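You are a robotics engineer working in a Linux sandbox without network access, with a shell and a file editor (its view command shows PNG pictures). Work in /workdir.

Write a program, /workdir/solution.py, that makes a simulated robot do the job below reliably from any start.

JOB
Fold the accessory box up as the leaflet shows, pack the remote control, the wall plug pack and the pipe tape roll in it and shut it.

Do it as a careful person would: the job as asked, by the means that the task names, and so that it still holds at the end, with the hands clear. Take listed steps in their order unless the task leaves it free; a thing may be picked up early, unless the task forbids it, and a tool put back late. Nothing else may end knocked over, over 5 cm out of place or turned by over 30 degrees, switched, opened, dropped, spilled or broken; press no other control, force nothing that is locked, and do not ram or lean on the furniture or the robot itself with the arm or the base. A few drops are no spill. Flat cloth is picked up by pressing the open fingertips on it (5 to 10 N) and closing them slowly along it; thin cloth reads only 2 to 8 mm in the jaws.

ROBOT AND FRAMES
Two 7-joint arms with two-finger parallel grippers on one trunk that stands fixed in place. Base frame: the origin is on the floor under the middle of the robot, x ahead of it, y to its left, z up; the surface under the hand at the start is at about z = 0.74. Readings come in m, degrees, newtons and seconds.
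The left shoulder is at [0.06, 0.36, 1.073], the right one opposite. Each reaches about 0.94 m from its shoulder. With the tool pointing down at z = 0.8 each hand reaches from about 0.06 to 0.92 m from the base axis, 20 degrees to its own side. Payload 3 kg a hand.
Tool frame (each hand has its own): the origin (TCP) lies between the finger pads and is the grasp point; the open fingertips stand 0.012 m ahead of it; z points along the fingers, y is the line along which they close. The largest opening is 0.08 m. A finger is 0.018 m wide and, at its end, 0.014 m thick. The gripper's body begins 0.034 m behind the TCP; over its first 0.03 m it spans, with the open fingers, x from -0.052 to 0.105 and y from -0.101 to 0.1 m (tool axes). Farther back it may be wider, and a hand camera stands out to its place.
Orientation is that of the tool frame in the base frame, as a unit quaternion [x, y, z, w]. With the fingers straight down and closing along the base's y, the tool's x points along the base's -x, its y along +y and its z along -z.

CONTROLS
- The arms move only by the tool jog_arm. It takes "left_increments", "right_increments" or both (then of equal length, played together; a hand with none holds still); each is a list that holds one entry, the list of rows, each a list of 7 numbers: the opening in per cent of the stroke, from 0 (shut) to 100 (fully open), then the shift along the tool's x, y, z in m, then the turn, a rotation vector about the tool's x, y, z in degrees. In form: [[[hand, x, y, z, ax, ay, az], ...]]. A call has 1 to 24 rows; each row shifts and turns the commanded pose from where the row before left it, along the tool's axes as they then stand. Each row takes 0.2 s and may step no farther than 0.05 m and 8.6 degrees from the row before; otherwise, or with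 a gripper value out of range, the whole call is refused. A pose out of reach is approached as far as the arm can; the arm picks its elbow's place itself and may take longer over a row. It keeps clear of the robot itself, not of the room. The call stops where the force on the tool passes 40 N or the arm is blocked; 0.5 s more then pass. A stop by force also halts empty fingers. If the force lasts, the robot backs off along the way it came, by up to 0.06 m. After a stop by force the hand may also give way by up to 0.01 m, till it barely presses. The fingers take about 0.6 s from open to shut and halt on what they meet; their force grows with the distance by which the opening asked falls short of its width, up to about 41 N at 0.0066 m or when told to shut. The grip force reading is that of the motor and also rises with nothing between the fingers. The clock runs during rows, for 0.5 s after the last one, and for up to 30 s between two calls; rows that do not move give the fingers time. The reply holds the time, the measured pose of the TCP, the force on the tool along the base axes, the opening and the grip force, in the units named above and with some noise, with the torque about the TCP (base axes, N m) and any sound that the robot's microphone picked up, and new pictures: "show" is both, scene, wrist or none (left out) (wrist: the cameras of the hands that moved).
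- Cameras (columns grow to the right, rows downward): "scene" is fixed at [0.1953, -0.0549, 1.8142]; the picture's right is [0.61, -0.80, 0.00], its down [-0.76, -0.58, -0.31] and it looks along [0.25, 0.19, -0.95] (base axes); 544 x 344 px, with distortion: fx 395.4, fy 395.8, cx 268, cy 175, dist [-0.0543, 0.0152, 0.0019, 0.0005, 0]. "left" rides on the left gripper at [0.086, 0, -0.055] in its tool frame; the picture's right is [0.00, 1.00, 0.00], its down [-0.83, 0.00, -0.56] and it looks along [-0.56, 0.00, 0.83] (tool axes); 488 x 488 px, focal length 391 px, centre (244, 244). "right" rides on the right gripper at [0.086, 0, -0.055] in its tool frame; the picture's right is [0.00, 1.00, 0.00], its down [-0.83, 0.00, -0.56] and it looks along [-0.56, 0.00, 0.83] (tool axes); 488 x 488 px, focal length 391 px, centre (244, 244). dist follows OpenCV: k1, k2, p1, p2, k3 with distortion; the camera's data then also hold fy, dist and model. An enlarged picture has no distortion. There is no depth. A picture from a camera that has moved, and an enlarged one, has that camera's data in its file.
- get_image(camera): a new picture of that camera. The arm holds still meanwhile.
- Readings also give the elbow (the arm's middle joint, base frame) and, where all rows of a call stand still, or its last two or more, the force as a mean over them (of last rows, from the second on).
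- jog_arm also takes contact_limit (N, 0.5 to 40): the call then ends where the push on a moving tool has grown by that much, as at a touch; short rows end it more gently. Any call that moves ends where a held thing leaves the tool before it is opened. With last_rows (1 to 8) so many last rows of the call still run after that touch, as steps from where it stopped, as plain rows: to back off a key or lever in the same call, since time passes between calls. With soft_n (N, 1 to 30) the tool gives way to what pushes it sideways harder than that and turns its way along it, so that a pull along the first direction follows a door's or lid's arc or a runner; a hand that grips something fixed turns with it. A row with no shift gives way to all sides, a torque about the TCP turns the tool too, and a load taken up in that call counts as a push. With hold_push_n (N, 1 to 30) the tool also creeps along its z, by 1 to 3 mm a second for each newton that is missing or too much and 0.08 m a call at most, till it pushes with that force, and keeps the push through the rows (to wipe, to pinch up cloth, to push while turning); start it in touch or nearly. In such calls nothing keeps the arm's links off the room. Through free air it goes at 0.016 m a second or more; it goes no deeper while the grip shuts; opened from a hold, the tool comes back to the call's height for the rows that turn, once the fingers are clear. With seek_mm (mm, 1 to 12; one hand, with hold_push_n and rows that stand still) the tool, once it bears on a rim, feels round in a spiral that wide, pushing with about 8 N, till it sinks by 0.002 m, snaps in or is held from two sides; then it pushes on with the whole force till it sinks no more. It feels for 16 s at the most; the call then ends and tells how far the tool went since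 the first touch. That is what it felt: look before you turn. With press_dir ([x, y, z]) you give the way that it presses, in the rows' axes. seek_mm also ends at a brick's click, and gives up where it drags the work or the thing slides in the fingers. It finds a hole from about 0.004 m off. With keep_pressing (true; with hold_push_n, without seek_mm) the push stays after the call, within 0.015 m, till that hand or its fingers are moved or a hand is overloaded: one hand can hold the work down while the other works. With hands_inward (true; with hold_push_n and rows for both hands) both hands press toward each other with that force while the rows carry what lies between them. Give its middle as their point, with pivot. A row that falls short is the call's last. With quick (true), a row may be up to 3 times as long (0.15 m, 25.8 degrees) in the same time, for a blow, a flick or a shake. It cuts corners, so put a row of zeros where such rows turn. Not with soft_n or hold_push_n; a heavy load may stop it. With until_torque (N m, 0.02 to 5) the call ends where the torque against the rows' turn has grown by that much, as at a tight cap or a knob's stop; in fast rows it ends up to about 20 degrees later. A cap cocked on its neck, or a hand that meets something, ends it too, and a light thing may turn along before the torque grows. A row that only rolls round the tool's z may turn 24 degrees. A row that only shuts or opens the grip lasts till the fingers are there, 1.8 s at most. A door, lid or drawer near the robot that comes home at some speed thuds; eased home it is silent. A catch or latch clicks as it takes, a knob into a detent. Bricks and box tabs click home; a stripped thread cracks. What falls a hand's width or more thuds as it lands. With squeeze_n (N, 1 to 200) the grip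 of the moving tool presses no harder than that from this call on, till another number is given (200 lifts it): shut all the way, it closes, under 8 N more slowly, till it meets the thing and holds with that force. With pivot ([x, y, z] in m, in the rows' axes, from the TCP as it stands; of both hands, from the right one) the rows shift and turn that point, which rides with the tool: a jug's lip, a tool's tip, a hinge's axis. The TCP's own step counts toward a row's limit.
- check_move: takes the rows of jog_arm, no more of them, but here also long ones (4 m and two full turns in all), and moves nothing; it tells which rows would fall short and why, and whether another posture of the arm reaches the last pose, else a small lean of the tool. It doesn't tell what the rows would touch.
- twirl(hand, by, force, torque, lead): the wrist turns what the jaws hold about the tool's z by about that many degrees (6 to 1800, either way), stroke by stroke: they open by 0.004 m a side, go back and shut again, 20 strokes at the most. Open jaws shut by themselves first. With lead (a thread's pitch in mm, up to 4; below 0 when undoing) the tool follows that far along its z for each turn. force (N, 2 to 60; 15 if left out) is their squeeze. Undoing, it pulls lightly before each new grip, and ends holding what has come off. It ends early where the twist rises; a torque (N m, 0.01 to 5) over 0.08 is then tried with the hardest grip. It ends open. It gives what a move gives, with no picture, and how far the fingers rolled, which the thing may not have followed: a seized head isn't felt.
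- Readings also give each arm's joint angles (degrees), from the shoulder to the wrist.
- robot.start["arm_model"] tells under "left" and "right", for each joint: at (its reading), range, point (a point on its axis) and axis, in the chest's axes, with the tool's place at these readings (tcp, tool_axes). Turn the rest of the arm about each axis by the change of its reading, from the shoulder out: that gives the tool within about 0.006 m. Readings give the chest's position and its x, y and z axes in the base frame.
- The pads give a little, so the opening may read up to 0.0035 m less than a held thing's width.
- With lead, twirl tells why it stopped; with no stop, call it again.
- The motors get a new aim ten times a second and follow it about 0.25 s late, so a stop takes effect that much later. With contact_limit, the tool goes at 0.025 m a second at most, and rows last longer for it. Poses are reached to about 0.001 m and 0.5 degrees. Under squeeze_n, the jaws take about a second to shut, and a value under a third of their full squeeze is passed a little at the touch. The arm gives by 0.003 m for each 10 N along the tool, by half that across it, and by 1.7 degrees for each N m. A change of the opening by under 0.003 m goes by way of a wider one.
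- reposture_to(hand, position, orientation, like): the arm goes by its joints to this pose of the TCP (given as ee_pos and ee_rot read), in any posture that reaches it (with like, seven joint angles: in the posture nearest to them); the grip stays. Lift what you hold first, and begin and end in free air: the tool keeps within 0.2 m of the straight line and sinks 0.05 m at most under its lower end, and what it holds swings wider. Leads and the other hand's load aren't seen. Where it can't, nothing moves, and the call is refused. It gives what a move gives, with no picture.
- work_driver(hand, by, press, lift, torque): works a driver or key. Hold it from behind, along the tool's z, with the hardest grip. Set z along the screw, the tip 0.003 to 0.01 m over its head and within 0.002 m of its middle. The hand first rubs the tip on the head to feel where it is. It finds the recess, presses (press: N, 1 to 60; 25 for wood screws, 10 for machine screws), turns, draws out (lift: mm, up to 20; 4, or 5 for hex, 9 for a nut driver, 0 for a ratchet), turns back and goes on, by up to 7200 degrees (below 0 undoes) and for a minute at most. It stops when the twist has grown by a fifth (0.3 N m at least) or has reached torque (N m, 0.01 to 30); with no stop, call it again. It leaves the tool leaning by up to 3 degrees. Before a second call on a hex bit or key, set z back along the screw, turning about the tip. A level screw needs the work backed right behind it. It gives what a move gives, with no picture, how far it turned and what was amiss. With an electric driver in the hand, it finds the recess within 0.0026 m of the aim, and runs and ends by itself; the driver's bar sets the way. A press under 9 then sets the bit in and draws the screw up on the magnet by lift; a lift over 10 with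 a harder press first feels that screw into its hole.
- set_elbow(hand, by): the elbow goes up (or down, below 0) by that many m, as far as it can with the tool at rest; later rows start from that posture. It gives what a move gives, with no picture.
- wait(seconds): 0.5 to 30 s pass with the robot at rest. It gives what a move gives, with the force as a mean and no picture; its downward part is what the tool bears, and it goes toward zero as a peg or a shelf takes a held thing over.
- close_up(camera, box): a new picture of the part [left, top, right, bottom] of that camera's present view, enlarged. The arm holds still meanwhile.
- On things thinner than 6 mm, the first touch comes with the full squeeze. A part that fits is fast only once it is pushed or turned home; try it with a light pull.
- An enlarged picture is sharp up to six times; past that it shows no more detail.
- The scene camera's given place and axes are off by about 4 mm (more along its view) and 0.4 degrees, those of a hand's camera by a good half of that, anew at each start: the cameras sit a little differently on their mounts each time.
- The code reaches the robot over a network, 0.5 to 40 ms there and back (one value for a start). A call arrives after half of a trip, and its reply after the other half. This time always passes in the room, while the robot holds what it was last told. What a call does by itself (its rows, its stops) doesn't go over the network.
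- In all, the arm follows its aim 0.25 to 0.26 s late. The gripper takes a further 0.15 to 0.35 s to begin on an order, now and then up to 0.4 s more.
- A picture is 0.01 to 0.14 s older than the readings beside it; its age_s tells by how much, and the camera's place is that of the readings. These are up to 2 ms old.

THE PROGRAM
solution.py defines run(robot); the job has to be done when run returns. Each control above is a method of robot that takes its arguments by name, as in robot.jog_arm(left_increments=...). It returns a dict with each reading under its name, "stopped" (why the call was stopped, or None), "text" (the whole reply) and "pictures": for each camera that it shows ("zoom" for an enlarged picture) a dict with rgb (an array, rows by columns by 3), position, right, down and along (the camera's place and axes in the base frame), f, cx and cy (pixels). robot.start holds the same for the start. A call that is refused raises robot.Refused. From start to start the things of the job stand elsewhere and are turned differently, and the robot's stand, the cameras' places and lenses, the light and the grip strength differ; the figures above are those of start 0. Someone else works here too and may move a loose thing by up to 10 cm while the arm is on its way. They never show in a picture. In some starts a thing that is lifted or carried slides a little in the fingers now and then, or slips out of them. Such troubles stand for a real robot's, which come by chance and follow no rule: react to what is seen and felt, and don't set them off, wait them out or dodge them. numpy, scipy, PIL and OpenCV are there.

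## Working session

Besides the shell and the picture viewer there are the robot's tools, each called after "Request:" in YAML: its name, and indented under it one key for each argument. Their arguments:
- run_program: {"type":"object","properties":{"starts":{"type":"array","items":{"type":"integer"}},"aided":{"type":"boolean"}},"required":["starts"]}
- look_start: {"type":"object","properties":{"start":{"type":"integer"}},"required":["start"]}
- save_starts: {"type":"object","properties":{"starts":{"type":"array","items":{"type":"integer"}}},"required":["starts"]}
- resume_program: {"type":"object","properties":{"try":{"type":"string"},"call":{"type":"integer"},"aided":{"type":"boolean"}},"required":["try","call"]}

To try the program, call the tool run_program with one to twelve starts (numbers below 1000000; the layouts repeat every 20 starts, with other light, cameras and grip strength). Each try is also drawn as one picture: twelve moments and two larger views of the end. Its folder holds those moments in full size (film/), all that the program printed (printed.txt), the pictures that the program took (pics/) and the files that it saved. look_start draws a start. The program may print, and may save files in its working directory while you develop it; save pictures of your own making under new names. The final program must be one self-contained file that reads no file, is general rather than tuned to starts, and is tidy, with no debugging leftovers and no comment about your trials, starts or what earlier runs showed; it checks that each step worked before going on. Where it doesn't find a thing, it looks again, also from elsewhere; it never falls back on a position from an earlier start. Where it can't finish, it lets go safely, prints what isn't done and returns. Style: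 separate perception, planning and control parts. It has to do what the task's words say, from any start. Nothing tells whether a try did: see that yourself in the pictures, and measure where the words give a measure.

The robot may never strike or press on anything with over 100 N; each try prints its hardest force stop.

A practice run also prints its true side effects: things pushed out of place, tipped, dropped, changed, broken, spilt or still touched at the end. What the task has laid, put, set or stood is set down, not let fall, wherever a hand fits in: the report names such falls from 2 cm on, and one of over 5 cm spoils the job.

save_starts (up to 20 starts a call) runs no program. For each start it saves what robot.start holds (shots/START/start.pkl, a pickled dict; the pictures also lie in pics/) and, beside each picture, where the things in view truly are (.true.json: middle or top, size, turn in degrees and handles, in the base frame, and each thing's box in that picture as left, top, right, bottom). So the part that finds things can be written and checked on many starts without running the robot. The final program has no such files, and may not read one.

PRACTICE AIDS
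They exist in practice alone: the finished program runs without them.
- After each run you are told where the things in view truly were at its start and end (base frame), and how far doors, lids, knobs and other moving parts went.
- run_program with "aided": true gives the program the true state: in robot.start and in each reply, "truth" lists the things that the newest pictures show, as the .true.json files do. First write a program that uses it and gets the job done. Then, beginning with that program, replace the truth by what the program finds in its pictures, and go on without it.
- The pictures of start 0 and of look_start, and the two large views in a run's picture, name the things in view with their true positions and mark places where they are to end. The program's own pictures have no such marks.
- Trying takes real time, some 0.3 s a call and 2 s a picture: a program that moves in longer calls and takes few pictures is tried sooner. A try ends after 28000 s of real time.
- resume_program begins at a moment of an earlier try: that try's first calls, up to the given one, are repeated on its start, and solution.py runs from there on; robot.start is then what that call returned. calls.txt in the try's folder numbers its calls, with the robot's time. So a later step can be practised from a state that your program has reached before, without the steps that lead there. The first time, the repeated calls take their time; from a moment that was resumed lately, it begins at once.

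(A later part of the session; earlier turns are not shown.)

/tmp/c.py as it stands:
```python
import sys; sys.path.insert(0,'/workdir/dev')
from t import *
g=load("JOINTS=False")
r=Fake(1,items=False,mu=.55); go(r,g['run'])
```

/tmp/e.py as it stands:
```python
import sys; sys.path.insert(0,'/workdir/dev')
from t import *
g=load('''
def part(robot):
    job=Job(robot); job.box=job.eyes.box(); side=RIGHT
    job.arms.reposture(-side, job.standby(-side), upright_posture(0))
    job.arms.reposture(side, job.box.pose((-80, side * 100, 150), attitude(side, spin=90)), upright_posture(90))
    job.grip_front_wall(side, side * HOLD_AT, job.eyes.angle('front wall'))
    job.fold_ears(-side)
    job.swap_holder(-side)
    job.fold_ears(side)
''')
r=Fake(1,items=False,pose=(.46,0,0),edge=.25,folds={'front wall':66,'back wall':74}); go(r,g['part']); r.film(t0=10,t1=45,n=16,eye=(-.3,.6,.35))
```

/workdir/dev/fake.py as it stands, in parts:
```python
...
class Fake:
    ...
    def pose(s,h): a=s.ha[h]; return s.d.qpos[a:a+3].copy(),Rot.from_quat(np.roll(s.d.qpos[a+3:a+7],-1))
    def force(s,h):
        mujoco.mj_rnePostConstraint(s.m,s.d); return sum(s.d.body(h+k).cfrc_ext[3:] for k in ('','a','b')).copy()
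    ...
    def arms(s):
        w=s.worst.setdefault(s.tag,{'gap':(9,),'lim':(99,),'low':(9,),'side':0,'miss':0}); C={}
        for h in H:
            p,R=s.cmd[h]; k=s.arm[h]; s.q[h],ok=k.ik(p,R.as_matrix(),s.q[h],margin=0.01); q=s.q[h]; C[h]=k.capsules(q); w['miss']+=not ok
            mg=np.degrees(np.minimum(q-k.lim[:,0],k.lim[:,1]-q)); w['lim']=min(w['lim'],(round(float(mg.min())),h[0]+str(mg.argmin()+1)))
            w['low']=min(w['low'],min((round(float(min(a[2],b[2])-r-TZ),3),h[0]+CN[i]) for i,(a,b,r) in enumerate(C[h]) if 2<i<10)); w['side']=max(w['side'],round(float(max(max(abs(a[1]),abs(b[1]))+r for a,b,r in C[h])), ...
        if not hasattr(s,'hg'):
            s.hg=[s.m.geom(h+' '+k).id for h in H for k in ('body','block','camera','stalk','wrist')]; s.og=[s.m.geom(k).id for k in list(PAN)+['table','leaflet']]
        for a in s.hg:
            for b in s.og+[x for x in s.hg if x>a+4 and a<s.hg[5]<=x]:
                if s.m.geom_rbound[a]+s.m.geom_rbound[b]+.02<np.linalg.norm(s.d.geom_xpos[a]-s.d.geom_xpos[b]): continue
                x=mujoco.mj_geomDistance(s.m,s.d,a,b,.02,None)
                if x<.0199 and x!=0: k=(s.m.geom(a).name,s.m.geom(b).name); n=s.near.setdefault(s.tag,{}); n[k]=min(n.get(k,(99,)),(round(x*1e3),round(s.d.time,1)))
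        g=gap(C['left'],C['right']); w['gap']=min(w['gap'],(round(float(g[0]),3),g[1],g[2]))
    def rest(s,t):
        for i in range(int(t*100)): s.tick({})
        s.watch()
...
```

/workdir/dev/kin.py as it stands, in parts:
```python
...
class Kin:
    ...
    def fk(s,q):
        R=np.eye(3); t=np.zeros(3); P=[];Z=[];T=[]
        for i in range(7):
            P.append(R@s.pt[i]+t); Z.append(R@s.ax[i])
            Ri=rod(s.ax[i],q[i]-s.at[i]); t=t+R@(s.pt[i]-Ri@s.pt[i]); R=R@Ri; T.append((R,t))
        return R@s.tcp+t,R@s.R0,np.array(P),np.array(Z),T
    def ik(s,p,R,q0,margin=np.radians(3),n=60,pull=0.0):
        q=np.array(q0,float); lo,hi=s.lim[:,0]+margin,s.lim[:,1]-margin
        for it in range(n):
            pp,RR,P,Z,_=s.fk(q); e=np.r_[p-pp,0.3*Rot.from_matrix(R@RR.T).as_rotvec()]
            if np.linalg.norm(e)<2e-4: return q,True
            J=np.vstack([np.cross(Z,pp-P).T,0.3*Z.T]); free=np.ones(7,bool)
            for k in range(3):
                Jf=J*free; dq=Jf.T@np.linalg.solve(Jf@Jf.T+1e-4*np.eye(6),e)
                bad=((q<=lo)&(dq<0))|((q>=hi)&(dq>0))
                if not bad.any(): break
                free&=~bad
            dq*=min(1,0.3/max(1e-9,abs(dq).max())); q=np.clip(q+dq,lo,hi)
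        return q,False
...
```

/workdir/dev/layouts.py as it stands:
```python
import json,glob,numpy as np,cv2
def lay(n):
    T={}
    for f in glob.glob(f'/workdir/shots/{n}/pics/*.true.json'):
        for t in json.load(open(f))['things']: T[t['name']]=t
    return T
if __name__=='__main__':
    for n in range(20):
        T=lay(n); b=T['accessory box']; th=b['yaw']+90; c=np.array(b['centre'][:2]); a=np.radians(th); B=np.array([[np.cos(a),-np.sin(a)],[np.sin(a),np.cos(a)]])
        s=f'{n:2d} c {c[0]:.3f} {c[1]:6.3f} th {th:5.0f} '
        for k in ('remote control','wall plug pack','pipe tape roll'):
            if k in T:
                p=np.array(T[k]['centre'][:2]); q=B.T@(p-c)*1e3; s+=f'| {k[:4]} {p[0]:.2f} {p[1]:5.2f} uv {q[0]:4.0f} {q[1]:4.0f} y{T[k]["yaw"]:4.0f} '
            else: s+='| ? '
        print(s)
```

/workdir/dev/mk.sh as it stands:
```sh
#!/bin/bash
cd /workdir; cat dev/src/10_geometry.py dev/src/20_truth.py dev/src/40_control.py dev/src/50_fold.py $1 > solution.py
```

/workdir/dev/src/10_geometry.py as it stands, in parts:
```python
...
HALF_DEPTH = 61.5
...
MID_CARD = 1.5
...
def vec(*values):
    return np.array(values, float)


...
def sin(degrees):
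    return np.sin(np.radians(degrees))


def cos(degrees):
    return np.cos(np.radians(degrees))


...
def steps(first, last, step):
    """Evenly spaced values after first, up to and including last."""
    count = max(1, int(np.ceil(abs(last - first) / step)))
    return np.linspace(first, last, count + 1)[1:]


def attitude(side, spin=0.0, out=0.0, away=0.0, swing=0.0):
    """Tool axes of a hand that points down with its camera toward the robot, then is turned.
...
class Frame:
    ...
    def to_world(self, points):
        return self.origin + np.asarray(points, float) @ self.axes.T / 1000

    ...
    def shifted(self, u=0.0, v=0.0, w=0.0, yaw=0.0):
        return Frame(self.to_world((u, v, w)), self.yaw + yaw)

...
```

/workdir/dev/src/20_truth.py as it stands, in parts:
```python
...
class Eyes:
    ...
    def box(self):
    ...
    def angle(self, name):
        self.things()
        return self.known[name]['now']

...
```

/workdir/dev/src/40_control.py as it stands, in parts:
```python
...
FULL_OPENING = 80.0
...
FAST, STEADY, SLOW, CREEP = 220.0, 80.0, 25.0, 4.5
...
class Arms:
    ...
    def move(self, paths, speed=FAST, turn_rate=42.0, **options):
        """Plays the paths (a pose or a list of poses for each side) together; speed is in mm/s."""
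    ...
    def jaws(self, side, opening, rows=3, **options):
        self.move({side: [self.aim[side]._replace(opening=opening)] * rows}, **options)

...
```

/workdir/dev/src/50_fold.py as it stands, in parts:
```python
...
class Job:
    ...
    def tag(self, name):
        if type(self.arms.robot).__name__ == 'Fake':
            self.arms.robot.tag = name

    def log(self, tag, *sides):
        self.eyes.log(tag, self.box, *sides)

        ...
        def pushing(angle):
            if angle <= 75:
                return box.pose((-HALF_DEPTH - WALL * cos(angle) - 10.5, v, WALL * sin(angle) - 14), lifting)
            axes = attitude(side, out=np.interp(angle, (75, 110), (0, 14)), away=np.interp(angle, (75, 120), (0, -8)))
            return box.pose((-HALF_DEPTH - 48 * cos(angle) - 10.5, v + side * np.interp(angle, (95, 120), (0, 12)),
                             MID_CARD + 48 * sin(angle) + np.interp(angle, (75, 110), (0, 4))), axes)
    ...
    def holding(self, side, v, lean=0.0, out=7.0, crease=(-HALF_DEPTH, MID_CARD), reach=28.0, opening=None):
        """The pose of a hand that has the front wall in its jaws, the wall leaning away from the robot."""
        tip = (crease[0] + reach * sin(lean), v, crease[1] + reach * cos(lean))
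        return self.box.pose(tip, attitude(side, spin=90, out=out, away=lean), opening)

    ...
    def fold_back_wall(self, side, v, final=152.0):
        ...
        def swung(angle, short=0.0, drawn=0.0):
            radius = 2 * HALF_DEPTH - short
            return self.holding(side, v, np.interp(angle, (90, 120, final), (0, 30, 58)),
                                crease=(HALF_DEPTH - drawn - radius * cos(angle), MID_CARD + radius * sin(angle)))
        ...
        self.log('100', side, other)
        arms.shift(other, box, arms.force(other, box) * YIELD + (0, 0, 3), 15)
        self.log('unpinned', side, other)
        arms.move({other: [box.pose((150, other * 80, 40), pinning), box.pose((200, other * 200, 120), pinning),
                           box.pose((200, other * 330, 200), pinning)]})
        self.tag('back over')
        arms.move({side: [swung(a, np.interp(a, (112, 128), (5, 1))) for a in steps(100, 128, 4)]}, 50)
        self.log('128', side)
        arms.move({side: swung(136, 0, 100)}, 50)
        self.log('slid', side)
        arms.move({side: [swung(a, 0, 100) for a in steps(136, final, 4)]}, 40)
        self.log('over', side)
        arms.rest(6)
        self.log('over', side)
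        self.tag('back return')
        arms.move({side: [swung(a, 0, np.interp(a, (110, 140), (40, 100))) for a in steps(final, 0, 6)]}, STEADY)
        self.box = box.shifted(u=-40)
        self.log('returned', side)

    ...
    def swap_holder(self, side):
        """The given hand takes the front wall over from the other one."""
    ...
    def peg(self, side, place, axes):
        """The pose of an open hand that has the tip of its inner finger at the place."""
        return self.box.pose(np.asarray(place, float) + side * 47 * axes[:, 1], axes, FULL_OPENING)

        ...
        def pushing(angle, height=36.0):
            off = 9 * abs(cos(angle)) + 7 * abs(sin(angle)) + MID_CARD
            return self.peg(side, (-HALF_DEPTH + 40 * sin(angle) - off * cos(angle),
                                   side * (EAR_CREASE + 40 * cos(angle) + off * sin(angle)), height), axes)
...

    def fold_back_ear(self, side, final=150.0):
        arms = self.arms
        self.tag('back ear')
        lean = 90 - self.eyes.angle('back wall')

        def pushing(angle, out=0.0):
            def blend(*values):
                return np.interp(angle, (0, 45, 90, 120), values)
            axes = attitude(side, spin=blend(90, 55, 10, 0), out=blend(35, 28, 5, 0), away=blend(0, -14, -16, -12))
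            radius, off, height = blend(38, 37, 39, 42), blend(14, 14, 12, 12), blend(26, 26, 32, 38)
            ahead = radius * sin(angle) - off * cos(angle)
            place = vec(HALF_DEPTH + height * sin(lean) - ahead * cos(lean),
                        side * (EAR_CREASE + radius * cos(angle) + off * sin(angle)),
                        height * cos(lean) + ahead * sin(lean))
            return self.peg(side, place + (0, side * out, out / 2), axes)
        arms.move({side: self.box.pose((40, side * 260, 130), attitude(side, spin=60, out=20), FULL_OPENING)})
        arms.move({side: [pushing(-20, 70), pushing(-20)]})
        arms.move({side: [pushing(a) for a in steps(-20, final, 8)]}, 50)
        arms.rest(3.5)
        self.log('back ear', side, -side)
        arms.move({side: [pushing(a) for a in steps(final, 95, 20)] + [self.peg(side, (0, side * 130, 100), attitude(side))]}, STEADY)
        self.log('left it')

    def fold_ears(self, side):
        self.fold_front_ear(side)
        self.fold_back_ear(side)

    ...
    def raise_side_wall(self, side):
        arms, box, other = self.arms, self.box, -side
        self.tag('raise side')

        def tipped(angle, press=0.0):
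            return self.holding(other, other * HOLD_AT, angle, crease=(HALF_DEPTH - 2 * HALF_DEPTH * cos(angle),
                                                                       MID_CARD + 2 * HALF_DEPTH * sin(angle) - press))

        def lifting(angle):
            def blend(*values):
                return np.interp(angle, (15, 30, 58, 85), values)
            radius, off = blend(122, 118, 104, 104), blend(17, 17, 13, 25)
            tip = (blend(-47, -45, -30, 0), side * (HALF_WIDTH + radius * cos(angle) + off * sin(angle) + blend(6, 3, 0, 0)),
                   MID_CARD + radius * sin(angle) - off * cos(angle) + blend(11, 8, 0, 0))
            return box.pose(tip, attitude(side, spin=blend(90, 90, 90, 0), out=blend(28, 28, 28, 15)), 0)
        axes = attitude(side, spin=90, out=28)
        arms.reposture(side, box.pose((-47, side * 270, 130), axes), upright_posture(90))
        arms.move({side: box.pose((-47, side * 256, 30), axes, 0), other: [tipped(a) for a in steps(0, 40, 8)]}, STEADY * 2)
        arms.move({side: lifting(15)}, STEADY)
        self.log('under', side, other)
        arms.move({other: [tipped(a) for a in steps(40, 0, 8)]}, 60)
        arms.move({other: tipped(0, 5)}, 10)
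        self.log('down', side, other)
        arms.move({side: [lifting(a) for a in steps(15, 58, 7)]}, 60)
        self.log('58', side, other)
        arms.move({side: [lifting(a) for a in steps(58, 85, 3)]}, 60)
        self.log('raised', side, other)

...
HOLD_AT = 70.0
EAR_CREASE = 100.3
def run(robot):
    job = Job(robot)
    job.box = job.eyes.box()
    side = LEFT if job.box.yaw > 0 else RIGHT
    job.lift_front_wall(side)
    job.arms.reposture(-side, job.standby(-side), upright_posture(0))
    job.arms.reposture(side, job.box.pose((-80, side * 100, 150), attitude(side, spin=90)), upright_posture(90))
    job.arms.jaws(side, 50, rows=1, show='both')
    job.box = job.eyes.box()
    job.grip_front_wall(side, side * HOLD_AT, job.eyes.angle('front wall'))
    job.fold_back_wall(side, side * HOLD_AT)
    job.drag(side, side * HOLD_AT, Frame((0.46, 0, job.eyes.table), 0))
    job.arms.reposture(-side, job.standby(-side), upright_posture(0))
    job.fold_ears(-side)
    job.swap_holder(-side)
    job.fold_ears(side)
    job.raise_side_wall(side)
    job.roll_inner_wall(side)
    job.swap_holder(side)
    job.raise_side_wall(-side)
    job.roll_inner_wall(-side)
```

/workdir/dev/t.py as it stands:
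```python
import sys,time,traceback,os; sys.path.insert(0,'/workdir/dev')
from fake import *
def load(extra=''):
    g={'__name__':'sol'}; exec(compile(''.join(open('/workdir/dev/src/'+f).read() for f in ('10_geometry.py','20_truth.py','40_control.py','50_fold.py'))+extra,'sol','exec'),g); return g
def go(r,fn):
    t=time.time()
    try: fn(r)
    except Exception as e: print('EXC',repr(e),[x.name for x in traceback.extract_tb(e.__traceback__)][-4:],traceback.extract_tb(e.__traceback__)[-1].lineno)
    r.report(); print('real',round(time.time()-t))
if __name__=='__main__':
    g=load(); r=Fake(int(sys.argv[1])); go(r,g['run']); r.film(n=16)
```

```bash
cd /workdir/dev
python3 - <<'E'
s=open('src/50_fold.py').read()
s=s.replace("np.interp(angle, (90, 120, final), (0, 30, 58))","np.interp(angle, (90, 120, 130), (0, 30, 35))")
a=s.index("        arms.move({side: swung(136, 0, 100)}"); b=s.index("        self.log('over', side)\n        self.tag('back return')")
s=s[:a]+"""        reached = 128
        for a in (136, 144, final):
            arms.move({side: [swung(x, 0) for x in steps(reached, a, 4)]}, 30)
            reached = a
            self.log(f'over {a}', side)
            if np.linalg.norm(arms.force(side, box)) > 22:
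                break
        arms.rest(6)
"""+s[b:]
s=s.replace("swung(a, 0, np.interp(a, (110, 140), (40, 100))) for a in steps(final, 0, 6)","swung(a, 0, np.interp(a, (100, 135), (25, 0))) for a in steps(reached, 0, 6)").replace("box.shifted(u=-40)","box.shifted(u=-25)")
s=s.replace("    job.fold_ears(-side)\n    job.swap_holder(-side)\n    job.fold_ears(side)\n    job.raise","    job.fold_ears(-side)\n    job.arms.jaws(-side, 80, rows=1, show='both')\n    job.swap_holder(-side)\n    job.fold_ears(side)\n    job.arms.jaws(side, 80, rows=1, show='both')\n    job.raise")
s=s.replace("    job.swap_holder(side)\n","    job.arms.jaws(side, 36, rows=1, show='both')\n    job.swap_holder(side)\n")
s+="    job.arms.jaws(-side, 36, rows=1, show='both')\n"
open('src/50_fold.py','w').write(s)
E
./mk.sh; python3 /tmp/c.py | cut -c1-200 | tail -n +19
```

```text
  73.0 128 box [101, 0, 52] y179.4 t126 bw=125 | l [153.0, 69.5, 124.4] F[2, -1, 8] o2.4
  74.3 over 136 box [107, 0, 46] y179.5 t134 bw=133 fw=-8 | l [166.7, 69.5, 113.2] F[2, -1, 7] o2.3
  75.6 over 144 box [113, 0, 42] y179.6 t142 bw=140 fw=-16 l=2 | l [178.2, 69.7, 102.5] F[3, -1, 12] o2.4
  76.9 over 152.0 box [119, 0, 38] y179.8 t151 bw=145 fw=-25 l=6 rbe=-4 | l [189.5, 70.1, 90.0] F[8, 0, 17] o2.4
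  82.8 over box [119, 0, 39] y-180.0 t152 bw=144 fw=-26 l=8 rbe=-5 | l [189.1, 70.3, 89.2] F[7, 1, 16] o2.4
  90.4 returned box [0, 0, 2] y-0.1 t1 bw=79 fw=89 | l [-61.9, 70.0, 30.2] F[-1, 0, 1] o2.3
  91.5 dragged box [-1, 0, 2] y-0.2 t1 bw=79 fw=89 | l [-61.9, 69.8, 30.1] F[-1, 0, 1] o2.3
 106.1 front ear box [0, 1, 2] y0.1 t1 bw=79 fw=89 rfe=151 | r [-31.0, -118.1, 36.4] F[1, 0, 1] o80.0 | l [-61.7, 70.6, 29.6] F[-1, 1, 0] o2.3
 108.4 left it box [-1, -1, 2] y-0.3 t1 bw=79 fw=89 rfe=83
 122.1 back ear box [5, 8, 2] y4.2 t1 bw=70 fw=89 rbe=124 rfe=83 rlw=66 | r [37.9, -118.5, 44.0] F[0, -4, 1] o79.9 | l [-61.5, 72.4, 30.1] F[0, 5, 1] o3.1
 124.4 left it box [1, 1, 2] y0.3 t1 bw=79 fw=89 rbe=67 rfe=83 rlw=32
 130.8 both box [0, 1, 2] y0.1 t1 bw=79 fw=89 rbe=67 rfe=83 rlw=32 | r [-61.3, -70.0, 29.5] F[0, 0, 0] o2.3 | l [-61.5, 70.3, 30.0] F[0, 1, 1] o2.3
 133.4 swapped box [0, 1, 3] y0.1 t1 bw=79 fw=88 rbe=67 rfe=83 rlw=32 | r [-61.4, -70.0, 30.0] F[0, 0, 1] o2.3
 144.4 front ear box [0, 0, 2] y-0.1 t1 bw=79 fw=89 lfe=152 rbe=67 rfe=83 rlw=32 | l [-31.0, 118.1, 36.5] F[1, 0, 1] o80.0 | r [-61.7, -70.5, 29.5] F[-1, -1, 0] o2.3
 146.7 left it box [-1, 2, 3] y0.3 t1 bw=79 fw=88 lfe=84 rbe=67 rfe=83 rlw=32
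 160.4 back ear box [3, -4, 3] y-2.2 t1 bw=66 fw=88 lbe=130 lfe=84 llw=72 rbe=67 rfe=83 rlw=32 | l [37.8, 118.5, 43.8] F[0, 4, 1] o79.9 | r [-61.5, -72.4, 30.2] F[0, -5, 2] o2.5
 162.7 left it box [1, 0, 3] y-0.3 t1 bw=79 fw=88 lbe=70 lfe=84 llw=36 rbe=67 rfe=83 rlw=32
 169.8 under box [16, 0, 42] y-0.2 t41 bw=72 fw=88 lbe=70 lfe=84 llw=36 rbe=67 rfe=83 rlw=32 | l [-47.0, 231.5, 27.7] F[0, 0, 0] o-0.0 | r [-14.3, -70.1, 102.5] F[1, 0, 1] o2.3
 173.4 down box [1, 0, 2] y-0.5 bw=80 fw=90 lbe=70 lfe=84 liw=6 llw=36 low=11 lwt=6 rbe=67 rfe=83 rlw=32 | l [-47.1, 231.9, 27.2] F[0, 1, -1] o-0.0 | r [-61.4, -70.4, 27.3] F[0, -1, 6] o2.3
 176.7 58 box [1, 0, 1] y-0.5 bw=74 fw=90 lbe=76 lfe=88 liw=4 llw=36 low=53 lwt=5 rbe=67 rfe=83 rlw=32 | l [-30.2, 170.1, 82.7] F[0, 2, 0] o-0.0 | r [-61.4, -70.3, 27.0] F[0, -1, 6] o2.3
 180.8 raised box [1, 0, 1] y-0.5 bw=75 fw=90 lbe=86 lfe=89 liw=5 llw=36 low=79 lwt=6 rbe=67 rfe=83 rlw=32 | l [-0.2, 137.7, 102.9] F[0, 1, 0] o-0.0 | r [-61.4, -70.3, 26.8] F[0, -1, 5] o2.3
 184.2 over box [1, -1, 1] y-0.4 bw=77 fw=90 lbe=94 lfe=90 liw=11 llw=36 low=90 lwt=56 rbe=67 rfe=83 rlw=32 | l [-0.0, 96.1, 76.6] F[0, 2, 2] o55.9 | r [-61.4, -70.5, 26.7] F[0, -1, 5] o2.3
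 185.7 level box [1, -1, 1] y-0.4 bw=78 fw=90 lbe=96 lfe=90 liw=38 llw=36 low=90 lwt=66 rbe=67 rfe=83 rlw=32 | l [-0.0, 83.4, 50.4] F[0, 1, 4] o56.0 | r [-61.4, -70.5, 26.6] F[0, -1, 5] o2.3
 187.6 down box [1, 0, 1] y-0.3 bw=78 fw=90 lbe=89 lfe=90 liw=92 llw=36 low=89 lwt=58 rbe=67 rfe=83 rlw=32 | l [-0.0, 90.4, 28.7] F[0, -2, 4] o31.2 | r [-61.4, -70.4, 26.6] F[0, -1, 5] o2.3
 189.3 nearly box [1, 0, 1] y-0.3 bw=78 fw=90 lbe=90 lfe=90 liw=114 llw=36 low=90 lwt=60 rbe=67 rfe=83 rlw=32 | l [-0.1, 98.1, 27.2] F[0, -3, 3] o12.6 | r [-61.3, -70.5, 26.5] F[0, -1, 4] o2.3
 190.6 squeezed box [1, 0, 1] y-0.1 bw=80 fw=90 lbe=90 lfe=90 liw=92 llw=36 low=90 lwt=88 rbe=67 rfe=83 rlw=32 | l [-0.1, 100.3, 26.4] F[0, 0, 1] o8.2 | r [-61.3, -70.4, 26.5] F[0, -1, 4] o2.3
click True
 191.7 opened box [1, 0, 1] y-0.1 bw=81 fw=90 lbe=90 lfe=90 liw=90 llw=36 low=90 lwt=87 rbe=67 rfe=83 rlw=32 | l [-0.0, 100.3, 26.0] F[0, 0, 0] o24.0 | r [-61.3, -70.4, 26.4] F[0, -1, 4] o2.3
 193.9 rolled box [1, 0, 3] y-0.2 t2 bw=82 fw=88 lbe=90 lfe=90 liw=90 llw=36 low=90 lwt=88 rbe=67 rfe=83 rlw=32 | r [-61.3, -70.2, 29.9] F[0, 0, 1] o2.3
 200.3 both box [0, 0, 3] y-0.0 t2 bw=83 fw=88 lbe=90 lfe=90 liw=90 llw=36 low=90 lwt=90 rbe=67 rfe=83 rlw=32 | l [-61.3, 70.0, 29.5] F[0, 0, 0] o2.3 | r [-61.4, -70.2, 30.0] F[0, 0, 1] o2.3
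 202.9 swapped box [0, 0, 3] y-0.0 t2 bw=83 fw=88 lbe=90 lfe=90 liw=90 llw=36 low=90 lwt=90 rbe=67 rfe=83 rlw=32 | l [-61.4, 70.0, 30.0] F[0, 0, 1] o2.3
 208.3 under box [16, 0, 43] y0.0 t42 bw=83 fw=88 lbe=90 lfe=90 liw=90 llw=36 low=90 lwt=90 rbe=67 rfe=83 rlw=32 | r [-47.0, -231.5, 27.7] F[0, 0, 0] o-0.0 | l [-14.3, 70.0, 102.5] F[1, 0, 1] o2.3
 211.9 down box [1, 1, 2] y0.5 bw=83 fw=90 lbe=90 lfe=90 liw=90 llw=36 low=90 lwt=90 rbe=67 rfe=83 riw=6 rlw=32 row=10 rwt=6 | r [-47.2, -232.0, 27.3] F[0, -1, -1] o-0.0 | l [-61.4, 70.4, 26.1] F[0, 1
 215.2 58 box [1, 1, 3] y0.7 t1 bw=83 fw=90 lbe=90 lfe=90 liw=90 llw=36 low=90 lwt=90 rbe=68 rfe=83 riw=10 rlw=32 row=23 rwt=56 | r [-30.4, -170.5, 82.5] F[-1, -2, -1] o-0.0 | l [-61.1, 70.8, 26.3] F[
 219.3 raised box [1, 1, 1] y0.2 bw=83 fw=90 lbe=90 lfe=90 liw=90 llw=36 low=90 lwt=90 rbe=67 rfe=83 rlw=32 row=6 rwt=32 | r [-0.0, -137.3, 102.9] F[0, 0, 0] o-0.0 | l [-61.4, 70.3, 25.7] F[0, 0, 3] o
 222.7 over box [1, 0, 1] y0.2 bw=83 fw=90 lbe=90 lfe=90 liw=90 llw=36 low=90 lwt=90 rbe=67 rfe=83 rlw=32 row=6 rwt=32 | r [-0.0, -95.0, 75.8] F[0, 0, 0] o56.0 | l [-61.4, 70.2, 25.6] F[0, 0, 2] o2.3
 224.2 level box [1, 0, 1] y0.2 bw=83 fw=90 lbe=90 lfe=90 liw=90 llw=36 low=90 lwt=90 rbe=67 rfe=83 rlw=32 row=6 rwt=32 | r [0.0, -83.0, 48.8] F[0, 0, 0] o56.0 | l [-61.4, 70.2, 25.6] F[0, 0, 2] o2.3
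 226.1 down box [1, 0, 1] y0.2 bw=83 fw=90 lbe=90 lfe=90 liw=90 llw=36 low=90 lwt=90 rbe=67 rfe=84 rlw=32 row=6 rwt=32 | r [0.0, -91.5, 26.9] F[0, 0, 0] o31.0 | l [-61.4, 70.2, 25.6] F[0, 0, 2] o2.3
 227.8 nearly box [1, 0, 1] y0.2 bw=83 fw=90 lbe=90 lfe=90 liw=90 llw=36 low=90 lwt=90 rbe=67 rfe=86 rlw=32 row=6 rwt=32 | r [-0.0, -99.5, 26.0] F[0, 0, 0] o12.0 | l [-61.4, 70.2, 25.5] F[0, 0, 2] o2.
 229.1 squeezed box [1, 0, 1] y0.2 bw=83 fw=90 lbe=90 lfe=90 liw=90 llw=36 low=90 lwt=90 rbe=67 rfe=90 rlw=32 row=6 rwt=32 | r [0.0, -100.3, 26.0] F[0, 0, 0] o2.3 | l [-61.4, 70.0, 25.5] F[0, 0, 2] o2
None True
 230.2 opened box [1, 0, 1] y0.2 bw=83 fw=90 lbe=90 lfe=90 liw=90 llw=36 low=90 lwt=90 rbe=67 rfe=83 rlw=32 row=6 rwt=32 | r [0.0, -100.3, 26.0] F[0, 0, 0] o24.0 | l [-61.4, 70.0, 25.5] F[0, 0, 2] o2.
 232.4 rolled box [1, 0, 4] y0.1 t2 bw=83 fw=88 lbe=90 lfe=90 liw=90 llw=36 low=90 lwt=90 rbe=67 rfe=83 rlw=32 row=6 rwt=32 | l [-61.3, 70.0, 30.0] F[0, 0, 1] o2.3
lift           gap 0.058 l7 l5b lim 22 l4 low 0.053 rl7 side 0.48  left body/right camera 10@2; left block/right camera 11@32
grip           gap 0.257 l7 bulge lim 22 l4 low 0.114 ll7 side 0.48  left body/front wall 10@50
back pin       gap 0.104 hand hand lim 27 l4 low 0.076 rl7 side 0.48  left body/front wall 9@51
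back swing     gap 0.054 l7 bulge lim 25 r7 low 0.076 rl7 side 0.5  left body/front wall 9@61; right block/base 10@66; right block/right outer wall 10@66; left body/left front ear 11@67
back over      gap 0.249 bulge hand lim 25 r7 low 0.143 ll7 side 0.5  left body/front wall 9@70; left body/left front ear 11@70
back return    gap 0.251 bulge hand lim 23 l4 low 0.114 ll7 side 0.5  left body/front wall 8@83; left body/left front ear 10@83
drag           gap 0.3 l7 hand lim 24 l4 low 0.114 ll7 side 0.5  left body/front wall 8@91; left body/left front ear 10@91
front ear      gap 0.035 l6b l6 lim 3 r7 low 0.114 ll7 side 0.48  right body/front wall 7@134; left body/front wall 8@96; right body/right front ear 9@134; left body/left front ear 10@96
back ear       gap -0.03 bulge l6 lim 1 r5 low 0.083 ll7 side 0.57 MISS 3 right block/right lid wing 0@116; left block/left lid wing 0@154; left body/left lid wing 1@114; left body/lid 4@113
swap           gap 0.01 l7 l6 lim 1 r5 low 0.114 ll7 side 0.48 MISS 18 left body/left wall top 3@199; left body/left inner wall 4@199; right body/front wall 5@200; left body/front wall 6@199
raise side     gap 0.035 hand l6 lim 1 r7 low 0.098 ll7 side 0.48 MISS 18 right body/right inner wall 1@208; right block/right lid wing 1@219; left body/left wall top 3@203; left body/left inner wall 
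roll           gap -0.026 bulge bulge lim 5 r6 low 0.109 ll7 side 0.48  right block/right lid wing 0@221; left block/left lid wing 3@192; left body/left wall top 3@220; left body/left inner wall 4@220
TOUCH 115.6 ('back ear', 'right block', 'right lid wing')
TOUCH 153.7 ('back ear', 'left block', 'left lid wing')
TOUCH 221.4 ('roll', 'right block', 'right lid wing')
calls 119 time 233 hardest 25
real 98
```

```bash
cd /workdir/dev; python3 - <<'E'
s=open('fake.py').read()
s=s.replace("p,R=s.cmd[h]; k=s.arm[h]; s.q[h],ok=k.ik(","p,R=s.cmd[h]; k=s.arm[h]; s.q[h]=k.relax(s.q[h]); s.q[h],ok=k.ik(")
open('fake.py','w').write(s)
s=open('kin.py').read()
s=s.replace("    def ik(s","""    def relax(s,q,rate=.05):
        pp,RR,P,Z,_=s.fk(q); J=np.vstack([np.cross(Z,pp-P).T,0.3*Z.T]); n=np.linalg.svd(J)[2][-1]
        g=-(q-np.radians([20,15,10,130,0,30,0]))*[1,.2,1,0,.3,0,.05]
        return q+n*np.clip(rate*4*(n@g),-rate,rate)
    def ik(s""")
open('kin.py','w').write(s)
s=open('src/50_fold.py').read()
a=s.index("        def pushing(angle, out=0.0):"); b=s.index("    def fold_ears")
s=s[:a]+'''        def pushing(angle, out=0.0):
            def blend(*values):
                return np.interp(angle, (0, 75, 100, 135), values)
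            axes = attitude(side, spin=90, out=blend(35, 35, 30, 16), swing=-blend(0, 70, 85, 90))
            radius, off, height = blend(38, 36, 36, 42), blend(14, 14, 13, 12), blend(26, 26, 30, 38)
            ahead = radius * sin(angle) - off * cos(angle)
            place = vec(HALF_DEPTH + height * sin(lean) - ahead * cos(lean),
                        side * (EAR_CREASE + radius * cos(angle) + off * sin(angle)),
                        height * cos(lean) + ahead * sin(lean))
            return self.peg(side, place + (0, side * out, out / 2), axes)
        arms.move({side: self.box.pose((40, side * 260, 130), attitude(side, spin=60, out=20), FULL_OPENING)})
        arms.move({side: [pushing(-20, 70), pushing(-20)]})
        arms.move({side: [pushing(a) for a in steps(-20, 80, 8)]}, 50)
        self.log('back ear 80', side, -side)
        arms.move({side: [pushing(a) for a in steps(80, final, 8)]}, 50)
        arms.rest(3.5)
        self.log('back ear', side, -side)
        arms.move({side: [self.peg(side, (10, side * 125, 42), attitude(side, away=-16)), self.peg(side, (-10, side * 150, 100), attitude(side))]}, STEADY)
        self.log('left it')

'''+s[b:]
s=s.replace("def fold_back_ear(self, side, final=150.0)","def fold_back_ear(self, side, final=160.0)")
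open('src/50_fold.py','w').write(s)
E
sed -i "s/'back wall':74/'back wall':83/" /tmp/e.py; python3 /tmp/e.py | cut -c1-250
```

```text
   8.3 gripped box [0, 0, 1] y0.0 bw=81 fw=90 | r [-61.6, -70.0, 29.7] F[0, 0, 0] o2.3 q23,21,15,149,3,7,-56
  18.3 front ear box [0, -1, 1] y0.1 bw=81 fw=90 lfe=150 | l [-31.1, 118.4, 36.0] F[1, 1, 0] o79.9 q25,19,7,147,-9,14,40 | r [-61.8, -70.6, 29.7] F[-1, -1, 0] o2.3 q22,21,16,149,-1,7,-53
  20.6 left it box [0, 0, 1] y0.2 bw=81 fw=90 lfe=83
  27.5 back ear 80 box [0, -1, 2] y-0.0 bw=90 fw=90 lbe=85 lfe=83 | l [46.9, 165.8, 31.3] F[1, 2, 0] o79.9 q63,31,-32,132,163,12,-140 | r [-61.9, -70.7, 29.7] F[-1, -2, 0] o2.3 q21,21,16,149,-1,7,-53
  33.5 back ear box [1, -1, 2] y-0.4 bw=71 fw=90 lbe=149 lfe=83 | l [41.5, 112.3, 41.6] F[-1, 1, 0] o79.9 q34,36,5,112,146,-23,-112 | r [-61.3, -70.4, 29.8] F[0, -1, 1] o2.3 q21,21,16,149,-1,7,-53
  36.0 left it box [0, -1, 2] y-0.2 bw=82 fw=90 lbe=82 lfe=83
  41.7 both box [0, 0, 2] y-0.0 bw=82 fw=90 lbe=82 lfe=83 | l [-61.4, 70.0, 29.5] F[0, 0, 0] o2.3 q8,41,40,118,138,-30,-194 | r [-61.5, -70.1, 29.7] F[0, 0, 0] o2.3 q21,21,16,149,-1,7,-53
  44.3 swapped box [0, 0, 2] y-0.0 bw=82 fw=90 lbe=82 lfe=83 | l [-61.5, 70.0, 29.7] F[0, 0, 0] o2.3 q3,44,46,119,130,-32,-187
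  55.3 front ear box [0, 0, 2] y-0.1 bw=82 fw=90 lbe=82 lfe=83 rfe=150 | r [-31.1, -118.4, 36.1] F[1, -1, 0] o79.9 q24,19,7,147,-9,14,40 | l [-61.8, 70.6, 29.7] F[-1, 1, 0] o2.3 q2,44,47,120,128,-33,-185
  57.6 left it box [0, -1, 2] y-0.2 bw=82 fw=90 lbe=82 lfe=83 rfe=83
  64.5 back ear 80 box [0, 0, 2] y0.1 bw=89 fw=90 lbe=82 lfe=83 rbe=86 rfe=83 | r [46.8, -165.8, 31.2] F[1, -1, 0] o79.9 q63,31,-32,132,163,12,-140 | l [-61.8, 70.7, 29.6] F[-1, 2, 0] o2.3 q1,45,49,120,126,-34,-184
  70.5 back ear box [1, 0, 2] y0.4 bw=71 fw=90 lbe=82 lfe=83 rbe=149 rfe=83 | r [41.5, -112.3, 41.5] F[-1, -1, 0] o79.9 q34,36,5,112,146,-23,-112 | l [-61.3, 70.4, 29.8] F[0, 1, 1] o2.3 q1,45,49,120,126,-34,-184
  73.0 left it box [0, 0, 2] y0.2 bw=82 fw=90 lbe=82 lfe=83 rbe=82 rfe=83
               gap 0.272 bulge l7 lim 20 r4 low 0.236 rl7 side 0.49  
grip           gap 0.277 bulge l7 lim 20 r4 low 0.115 rl7 side 0.49  right body/front wall 9@7
front ear      gap 0.033 l6 l6b lim -1 l6 low 0.114 ll7 side 0.48  right body/front wall 9@9; left body/front wall 9@44; left body/left back ear 10@56; left body/left front ear 11@44
back ear       gap -0.06 bulge l6 lim -1 l6 low 0.084 ll7 side 0.48 MISS 4 left body/left front ear 0@27; right body/right front ear 0@64; right body/right lid wing 1@26; right body/lid 3@25
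swap           gap 0.003 l6 l7 lim 0 l6 low 0.114 ll7 side 0.48 MISS 14 right body/front wall 9@36; left body/front wall 9@40; left body/left front ear 11@40; left body/left back ear 11@40
TOUCH 26.8 ('back ear', 'left body', 'left front ear')
TOUCH 63.6 ('back ear', 'right body', 'right front ear')
calls 34 time 73 hardest 8
real 21
```

```bash
cd /workdir/dev
python3 - <<'E'
s=open('src/50_fold.py').read()
a=s.index("    def fold_back_ear"); b=s.index("    def fold_ears")
s=s[:a]+'''    def tipped(self, side, pitch, press=0.0):
        """The pose in which the holding hand has tipped the box back about the back wall's crease."""
        return self.holding(side, side * HOLD_AT, pitch, crease=(HALF_DEPTH - 2 * HALF_DEPTH * cos(pitch),
                                                                 MID_CARD + 2 * HALF_DEPTH * sin(pitch) - press))

    def fold_back_ear(self, side, final=160.0, pitch=22.0):
        arms, other = self.arms, -side
        self.tag('back ear')
        lean = 90 - self.eyes.angle('back wall') + pitch

        def pushing(angle, out=0.0):
            def blend(*values):
                return np.interp(angle, (0, 45, 90, 125), values)
            axes = attitude(side, spin=blend(90, 55, 10, 0), out=blend(33, 27, 8, 0), away=blend(0, -8, -6, -3))
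            radius, off, height = blend(38, 37, 38, 41), blend(14, 14, 12, 12), blend(38, 32, 30, 34)
            ahead = radius * sin(angle) - off * cos(angle)
            place = vec(HALF_DEPTH + height * sin(lean) - ahead * cos(lean),
                        side * (EAR_CREASE + radius * cos(angle) + off * sin(angle)),
                        height * cos(lean) + ahead * sin(lean))
            return self.peg(side, place + (0, side * out, out / 2), axes)
        arms.move({side: self.box.pose((40, side * 260, 130), attitude(side, spin=60, out=20), FULL_OPENING),
                   other: [self.tipped(other, a) for a in steps(0, pitch, 8)]})
        arms.move({side: [pushing(-20, 70), pushing(-20)]})
        arms.move({side: [pushing(a) for a in steps(-20, 80, 8)]}, 50)
        self.log('back ear 80', side, -side)
        arms.move({side: [pushing(a) for a in steps(80, final, 8)]}, 50)
        arms.rest(3.5)
        self.log('back ear', side, -side)
        arms.move({side: [pushing(110), self.peg(side, (25, side * 125, 55), attitude(side)),
                          self.peg(side, (0, side * 180, 120), attitude(side))]}, STEADY)
        arms.move({other: [self.tipped(other, a) for a in steps(pitch, 0, 8)]}, STEADY)
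        self.log('left it')

'''+s[b:]
a=s.index("        def tipped(angle, press=0.0):"); b=s.index("        def lifting(angle):\n            def blend")
s=s[:a]+s[b:]
s=s.replace("[tipped(a)","[self.tipped(other, a)").replace("other: tipped(0, 5)","other: self.tipped(other, 0, 7)")
open('src/50_fold.py','w').write(s)
E
sed -i "s/'back wall':83/'back wall':float(sys.argv[1])/; s/    job.swap_holder(-side)/    return/" /tmp/e.py; (python3 /tmp/e.py 90| cut -c1-250 >/tmp/o1 &); python3 /tmp/e.py 80 | cut -c1-250; sleep 2; cat /tmp/o1
```

```text
   8.3 gripped box [0, 0, 1] y0.0 bw=78 fw=90 | r [-61.6, -70.0, 29.7] F[0, 0, 0] o2.3 q23,21,15,149,3,7,-56
  18.3 front ear box [0, -1, 1] y0.1 bw=78 fw=90 lfe=150 | l [-31.1, 118.4, 36.0] F[1, 1, 0] o79.9 q25,19,7,147,-9,14,40 | r [-61.8, -70.6, 29.7] F[-1, -1, 0] o2.3 q22,21,16,149,-1,7,-53
  20.6 left it box [0, 0, 1] y0.2 bw=78 fw=90 lfe=83
  28.7 back ear 80 box [7, -3, 25] y-1.5 t22 bw=70 fw=90 lbe=72 lfe=83 | l [66.3, 163.0, 38.3] F[0, 2, 2] o79.9 q26,24,1,138,48,10,-41 | r [-41.9, -71.4, 73.8] F[0, -3, 1] o2.4 q20,19,14,134,19,44,-71
  34.9 back ear box [6, -2, 25] y-0.7 t22 bw=62 fw=90 lbe=144 lfe=90 | l [59.2, 113.7, 42.5] F[-1, 2, 0] o79.9 q42,26,-12,134,11,19,21 | r [-41.7, -70.8, 73.9] F[1, -2, 1] o2.4 q20,19,14,134,19,44,-71
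  39.5 left it box [0, -1, 2] y-0.1 bw=78 fw=90 lbe=80 lfe=83
               gap 0.272 bulge l7 lim 20 r4 low 0.236 rl7 side 0.49  
grip           gap 0.277 bulge l7 lim 20 r4 low 0.115 rl7 side 0.49  right body/front wall 9@7
front ear      gap 0.059 hand hand lim 11 l4 low 0.115 rl7 side 0.48  right body/front wall 9@8
back ear       gap 0.029 bulge bulge lim 20 l4 low 0.081 ll7 side 0.48  left block/left lid wing 0@24; left camera/left front ear 0@31; left camera/front wall 1@31; left body/left front ear 2@28
TOUCH 24.8 ('back ear', 'left block', 'left lid wing')
TOUCH 30.9 ('back ear', 'left camera', 'left front ear')
calls 19 time 40 hardest 15
real 14
   8.3 gripped box [0, 0, 1] y0.0 bw=90 fw=90 | r [-61.7, -70.0, 29.8] F[0, 0, 1] o2.3 q23,21,15,149,3,7,-56
  18.3 front ear box [0, -1, 1] y0.1 bw=90 fw=90 lfe=150 | l [-31.1, 118.4, 36.0] F[1, 1, 0] o79.9 q25,19,7,147,-9,14,40 | r [-61.8, -70.6, 29.7] F[-1, -1, 0] o2.3 q22,21,16,149,-1,7,-53
  20.6 left it box [0, 0, 1] y0.2 bw=90 fw=90 lfe=83
  28.7 back ear 80 box [4, -2, 25] y-0.2 t22 bw=92 fw=90 lbe=68 lfe=83 | l [57.1, 163.8, 36.0] F[-1, 4, 5] o79.8 q26,24,2,138,51,9,-43 | r [-42.8, -71.8, 74.0] F[-2, -4, 1] o2.3 q20,19,14,134,19,44,-71
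  34.9 back ear box [5, -2, 25] y-0.3 t22 bw=76 fw=90 lbe=147 lfe=90 | l [50.5, 113.9, 41.3] F[0, 2, 1] o79.9 q44,25,-13,135,13,18,20 | r [-41.9, -70.9, 73.8] F[0, -2, 1] o2.3 q20,19,14,134,19,44,-71
  39.3 left it box [0, 0, 1] y-0.1 bw=90 fw=90 lbe=81 lfe=83
               gap 0.272 bulge l7 lim 20 r4 low 0.236 rl7 side 0.49  
grip           gap 0.277 bulge l7 lim 20 r4 low 0.115 rl7 side 0.49  right body/front wall 9@8
front ear      gap 0.059 hand hand lim 11 l4 low 0.115 rl7 side 0.48  right body/front wall 9@8
back ear       gap 0.029 bulge bulge lim 20 l4 low 0.09 ll7 side 0.48  left block/left lid wing 0@24; right body/lid 0@26; right body/right lid wing 0@26; left camera/left front ear 0@31
TOUCH 24.8 ('back ear', 'left block', 'left lid wing')
TOUCH 25.6 ('back ear', 'lid', 'right body')
TOUCH 30.9 ('back ear', 'left camera', 'left front ear')
calls 19 time 39 hardest 15
real 15
```

```bash
cd /workdir/dev; cat > opt.py <<'E'
"""static clearance optimiser helpers"""
import sys; sys.path.insert(0,'/workdir/dev')
from t import *
g=load(); sin,cos,att=g['sin'],g['cos'],g['attitude']
class Static:
    def __init__(s,c=(.46,0)):
        s.f=Fake(1,items=False,pose=(*c,0),edge=.25); s.m,s.d=s.f.m,s.f.d; s.B=g['Frame']((*c,.74),0); s.G=lambda n:s.m.geom(n).id
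        s.qa={k:a for k,a in zip(s.f.names,s.f.qa)}; s.ja={h:[s.m.joint(h+k).qposadr[0] for k in 'ab'] for h in H}
    def box(s,pitch=0,**ang):
        p=s.B.to_world((61.5-61.5*cos(pitch),0,1.5+61.5*sin(pitch))); s.d.qpos[:7]=[*p,cos(pitch/2),0,sin(pitch/2),0]
        for k,v in ang.items(): s.d.qpos[s.qa[k.replace('_',' ')]]=np.radians(v)
    def hand(s,h,tip,axes,opening):
        a=s.f.ha[h]; s.d.qpos[a:a+3]=s.B.to_world(tip)-.012*axes[:,2]; q=np.zeros(4); mujoco.mju_mat2Quat(q,axes.ravel().copy()); s.d.qpos[a+3:a+7]=q; s.d.qpos[s.ja[h]]=opening/2000
    def go(s): mujoco.mj_kinematics(s.m,s.d)
    def dist(s,a,b,mx=.04): return 1e3*mujoco.mj_geomDistance(s.m,s.d,a,b,mx,None)
def cma(f,x,sig,iters=150,pop=24,seed=0):
    rng=np.random.default_rng(seed); x=np.array(x,float); sig=np.array(sig,float); n=len(x); C=np.eye(n); st=1.; mu=pop//3; w=np.log(mu+.5)-np.log(np.arange(1,mu+1)); w/=w.sum(); best=(f(x),x)
    for it in range(iters):
        Z=rng.standard_normal((pop,n))@np.linalg.cholesky(C+1e-9*np.eye(n)).T; X=x+st*Z*sig; F=np.array([f(v) for v in X]); o=np.argsort(F)[:mu]
        if F[o[0]]<best[0]: best=(F[o[0]],X[o[0]])
        x=w@X[o]; C=.93*C+.07*(Z[o].T*w)@Z[o]
    return best
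E
cat > /tmp/o.py <<'E'
import sys; sys.path.insert(0,'/workdir/dev')
from opt import *
S=Static(); G=S.G; K=(-20,10,45,75,105,135,155); beta=float(sys.argv[1])
pairs=[(a,b) for a in ('body','block') for b in ('left lid wing','lid','left front ear','left back ear','back wall')]+[(a,b) for a in ('camera','stalk') for b in ('left front ear','front wall','table','left outer wall','left inner wall')]+[('body','table'),('body','front wall'),('wrist','left lid wing')]+[(a,b) for a in ('finger b','finger a') for b in ('left lid wing','left front ear','back wall')]+[('tip a','table'),('tip b','left outer wall'),('tip a','left outer wall'),('tip a','left inner wall'),('tip b','left front ear'),('tip b','table'),('tip b','base'),('tip b','back wall')]
P=[(G('left '+a),G(b)) for a,b in pairs]; ear=G('left back ear'); fb=[G('left tip b'),G('left finger b')]
def f(x,show=False):
    X=x.reshape(-1,6); cost=0
    for e in np.arange(-20,156,12.5):
        sp,out,aw,r,off,h=[np.interp(e,K,X[:,i]) for i in range(6)]; A=att(1,sp,out,aw)
        load=np.interp(e,(-5,15,60,80,95,120,150),(0,12,11,8,0,-8,-11)); nominal=90-84+beta
        ah=r*sin(e)-off*cos(e); pl=np.array([61.5+h*sin(nominal)-ah*cos(nominal),100.3+r*cos(e)+off*sin(e),h*cos(nominal)+ah*sin(nominal)])
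        S.hand('left',pl+47*A[:,1],A,80); worst=(99,'')
        for dl in (-5,5,0):
            S.box(beta,front_wall=90,back_wall=84+load+dl,left_front_ear=82,left_back_ear=max(0,e-np.interp(e,(0,30,90),(0,10,0)))); S.go()
            if dl:
                D=np.array([S.dist(a,b) for a,b in P]); D=D-np.array([6 if b=='table' else 0 for a,b in pairs]); cost+=np.exp(-np.clip(D,-25,40)/5).sum(); worst=min(worst,(D.min(),pairs[D.argmin()]))
        cost+=(max(0,abs(off-13)-3))**2+max(0,r-45)**2+max(0,30-r)**2+max(0,h-38)**2+max(0,-aw-15)**2*.3+max(0,out-38)**2
        if show: print(round(e),np.round([sp,out,aw,r,off,h]).astype(int).tolist(),round(worst[0]),worst[1])
    cost+=2e-3*(np.diff(X,2,axis=0)**2).sum()
    return cost
x0=np.array([[90,35,0,38,14,26],[85,35,-3,38,14,26],[50,28,-14,37,14,26],[25,14,-15,38,13,30],[5,4,-14,40,12,34],[0,0,-12,42,12,37],[0,0,-10,42,12,37]],float)
c,x=cma(f,x0.ravel(),np.tile([6,3,3,2,1,2],7),iters=130,pop=30); print(beta,c); f(x,True); print(x.reshape(-1,6).round().astype(int).T.tolist())
E
(timeout 500 python3 /tmp/o.py 10 > /tmp/o1 &); time timeout 500 python3 /tmp/o.py 0; sleep 5; cat /tmp/o1
```

```text
0.0 21.229672801131684
-20 [106, 26, 2, 46, 16, 35] 11 ('body', 'left lid wing')
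-8 [96, 26, 1, 44, 15, 36] 12 ('body', 'left lid wing')
5 [87, 27, 0, 43, 15, 37] 13 ('body', 'left lid wing')
18 [79, 27, -2, 42, 15, 35] 0 ('tip b', 'back wall')
30 [73, 27, -5, 42, 16, 32] 0 ('body', 'left back ear')
42 [67, 28, -8, 41, 16, 29] 0 ('body', 'left lid wing')
55 [53, 24, -10, 43, 15, 29] 0 ('body', 'left back ear')
68 [38, 20, -11, 44, 14, 29] 8 ('tip a', 'table')
80 [23, 16, -12, 45, 13, 30] 4 ('block', 'left lid wing')
92 [10, 10, -13, 45, 12, 31] -1 ('block', 'left lid wing')
105 [-3, 4, -14, 44, 10, 33] 11 ('block', 'left lid wing')
118 [-3, 0, -12, 44, 12, 34] 15 ('block', 'left lid wing')
130 [-3, -3, -10, 43, 13, 35] 0 ('body', 'left back ear')
142 [-4, -6, -11, 41, 12, 35] 12 ('block', 'left lid wing')
155 [-7, -7, -13, 39, 10, 35] 8 ('camera', 'front wall')
[[106, 83, 66, 28, -3, -3, -7], [26, 27, 28, 18, 4, -4, -7], [2, 0, -9, -11, -14, -9, -13], [46, 42, 41, 46, 44, 43, 39], [16, 15, 16, 14, 10, 14, 10], [35, 37, 28, 30, 33, 36, 35]]
10.0 19.71452417673451
-20 [97, 36, 3, 37, 11, 33] 3 ('camera', 'table')
-8 [87, 32, -2, 36, 13, 31] 3 ('block', 'left lid wing')
5 [77, 28, -7, 35, 15, 30] 11 ('block', 'left lid wing')
18 [67, 26, -10, 36, 16, 30] 11 ('body', 'left lid wing')
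30 [58, 24, -11, 39, 16, 31] 0 ('body', 'left lid wing')
42 [48, 22, -11, 41, 16, 32] 12 ('body', 'left lid wing')
55 [38, 21, -9, 42, 15, 32] 0 ('body', 'left lid wing')
68 [27, 20, -6, 44, 13, 33] 8 ('tip a', 'table')
80 [18, 16, -4, 44, 12, 33] 8 ('block', 'left lid wing')
92 [9, 9, -5, 44, 13, 32] 0 ('body', 'left back ear')
105 [1, 3, -5, 44, 13, 31] 11 ('block', 'left lid wing')
118 [-1, -2, -3, 41, 13, 31] 14 ('block', 'left lid wing')
130 [-4, -7, 0, 38, 12, 31] 11 ('block', 'left lid wing')
142 [1, -7, -5, 36, 11, 34] 10 ('camera', 'front wall')
155 [11, -3, -13, 35, 10, 38] 0 ('tip b', 'back wall')
[[97, 73, 46, 21, 1, -4, 11], [36, 27, 22, 19, 3, -9, -3], [3, -9, -12, -4, -5, 0, -13], [37, 35, 41, 44, 44, 37, 35], [11, 16, 16, 12, 13, 12, 10], [33, 29, 32, 33, 31, 31, 38]]
real	1m8.230s
user	0m56.185s
sys	0m0.250s
```

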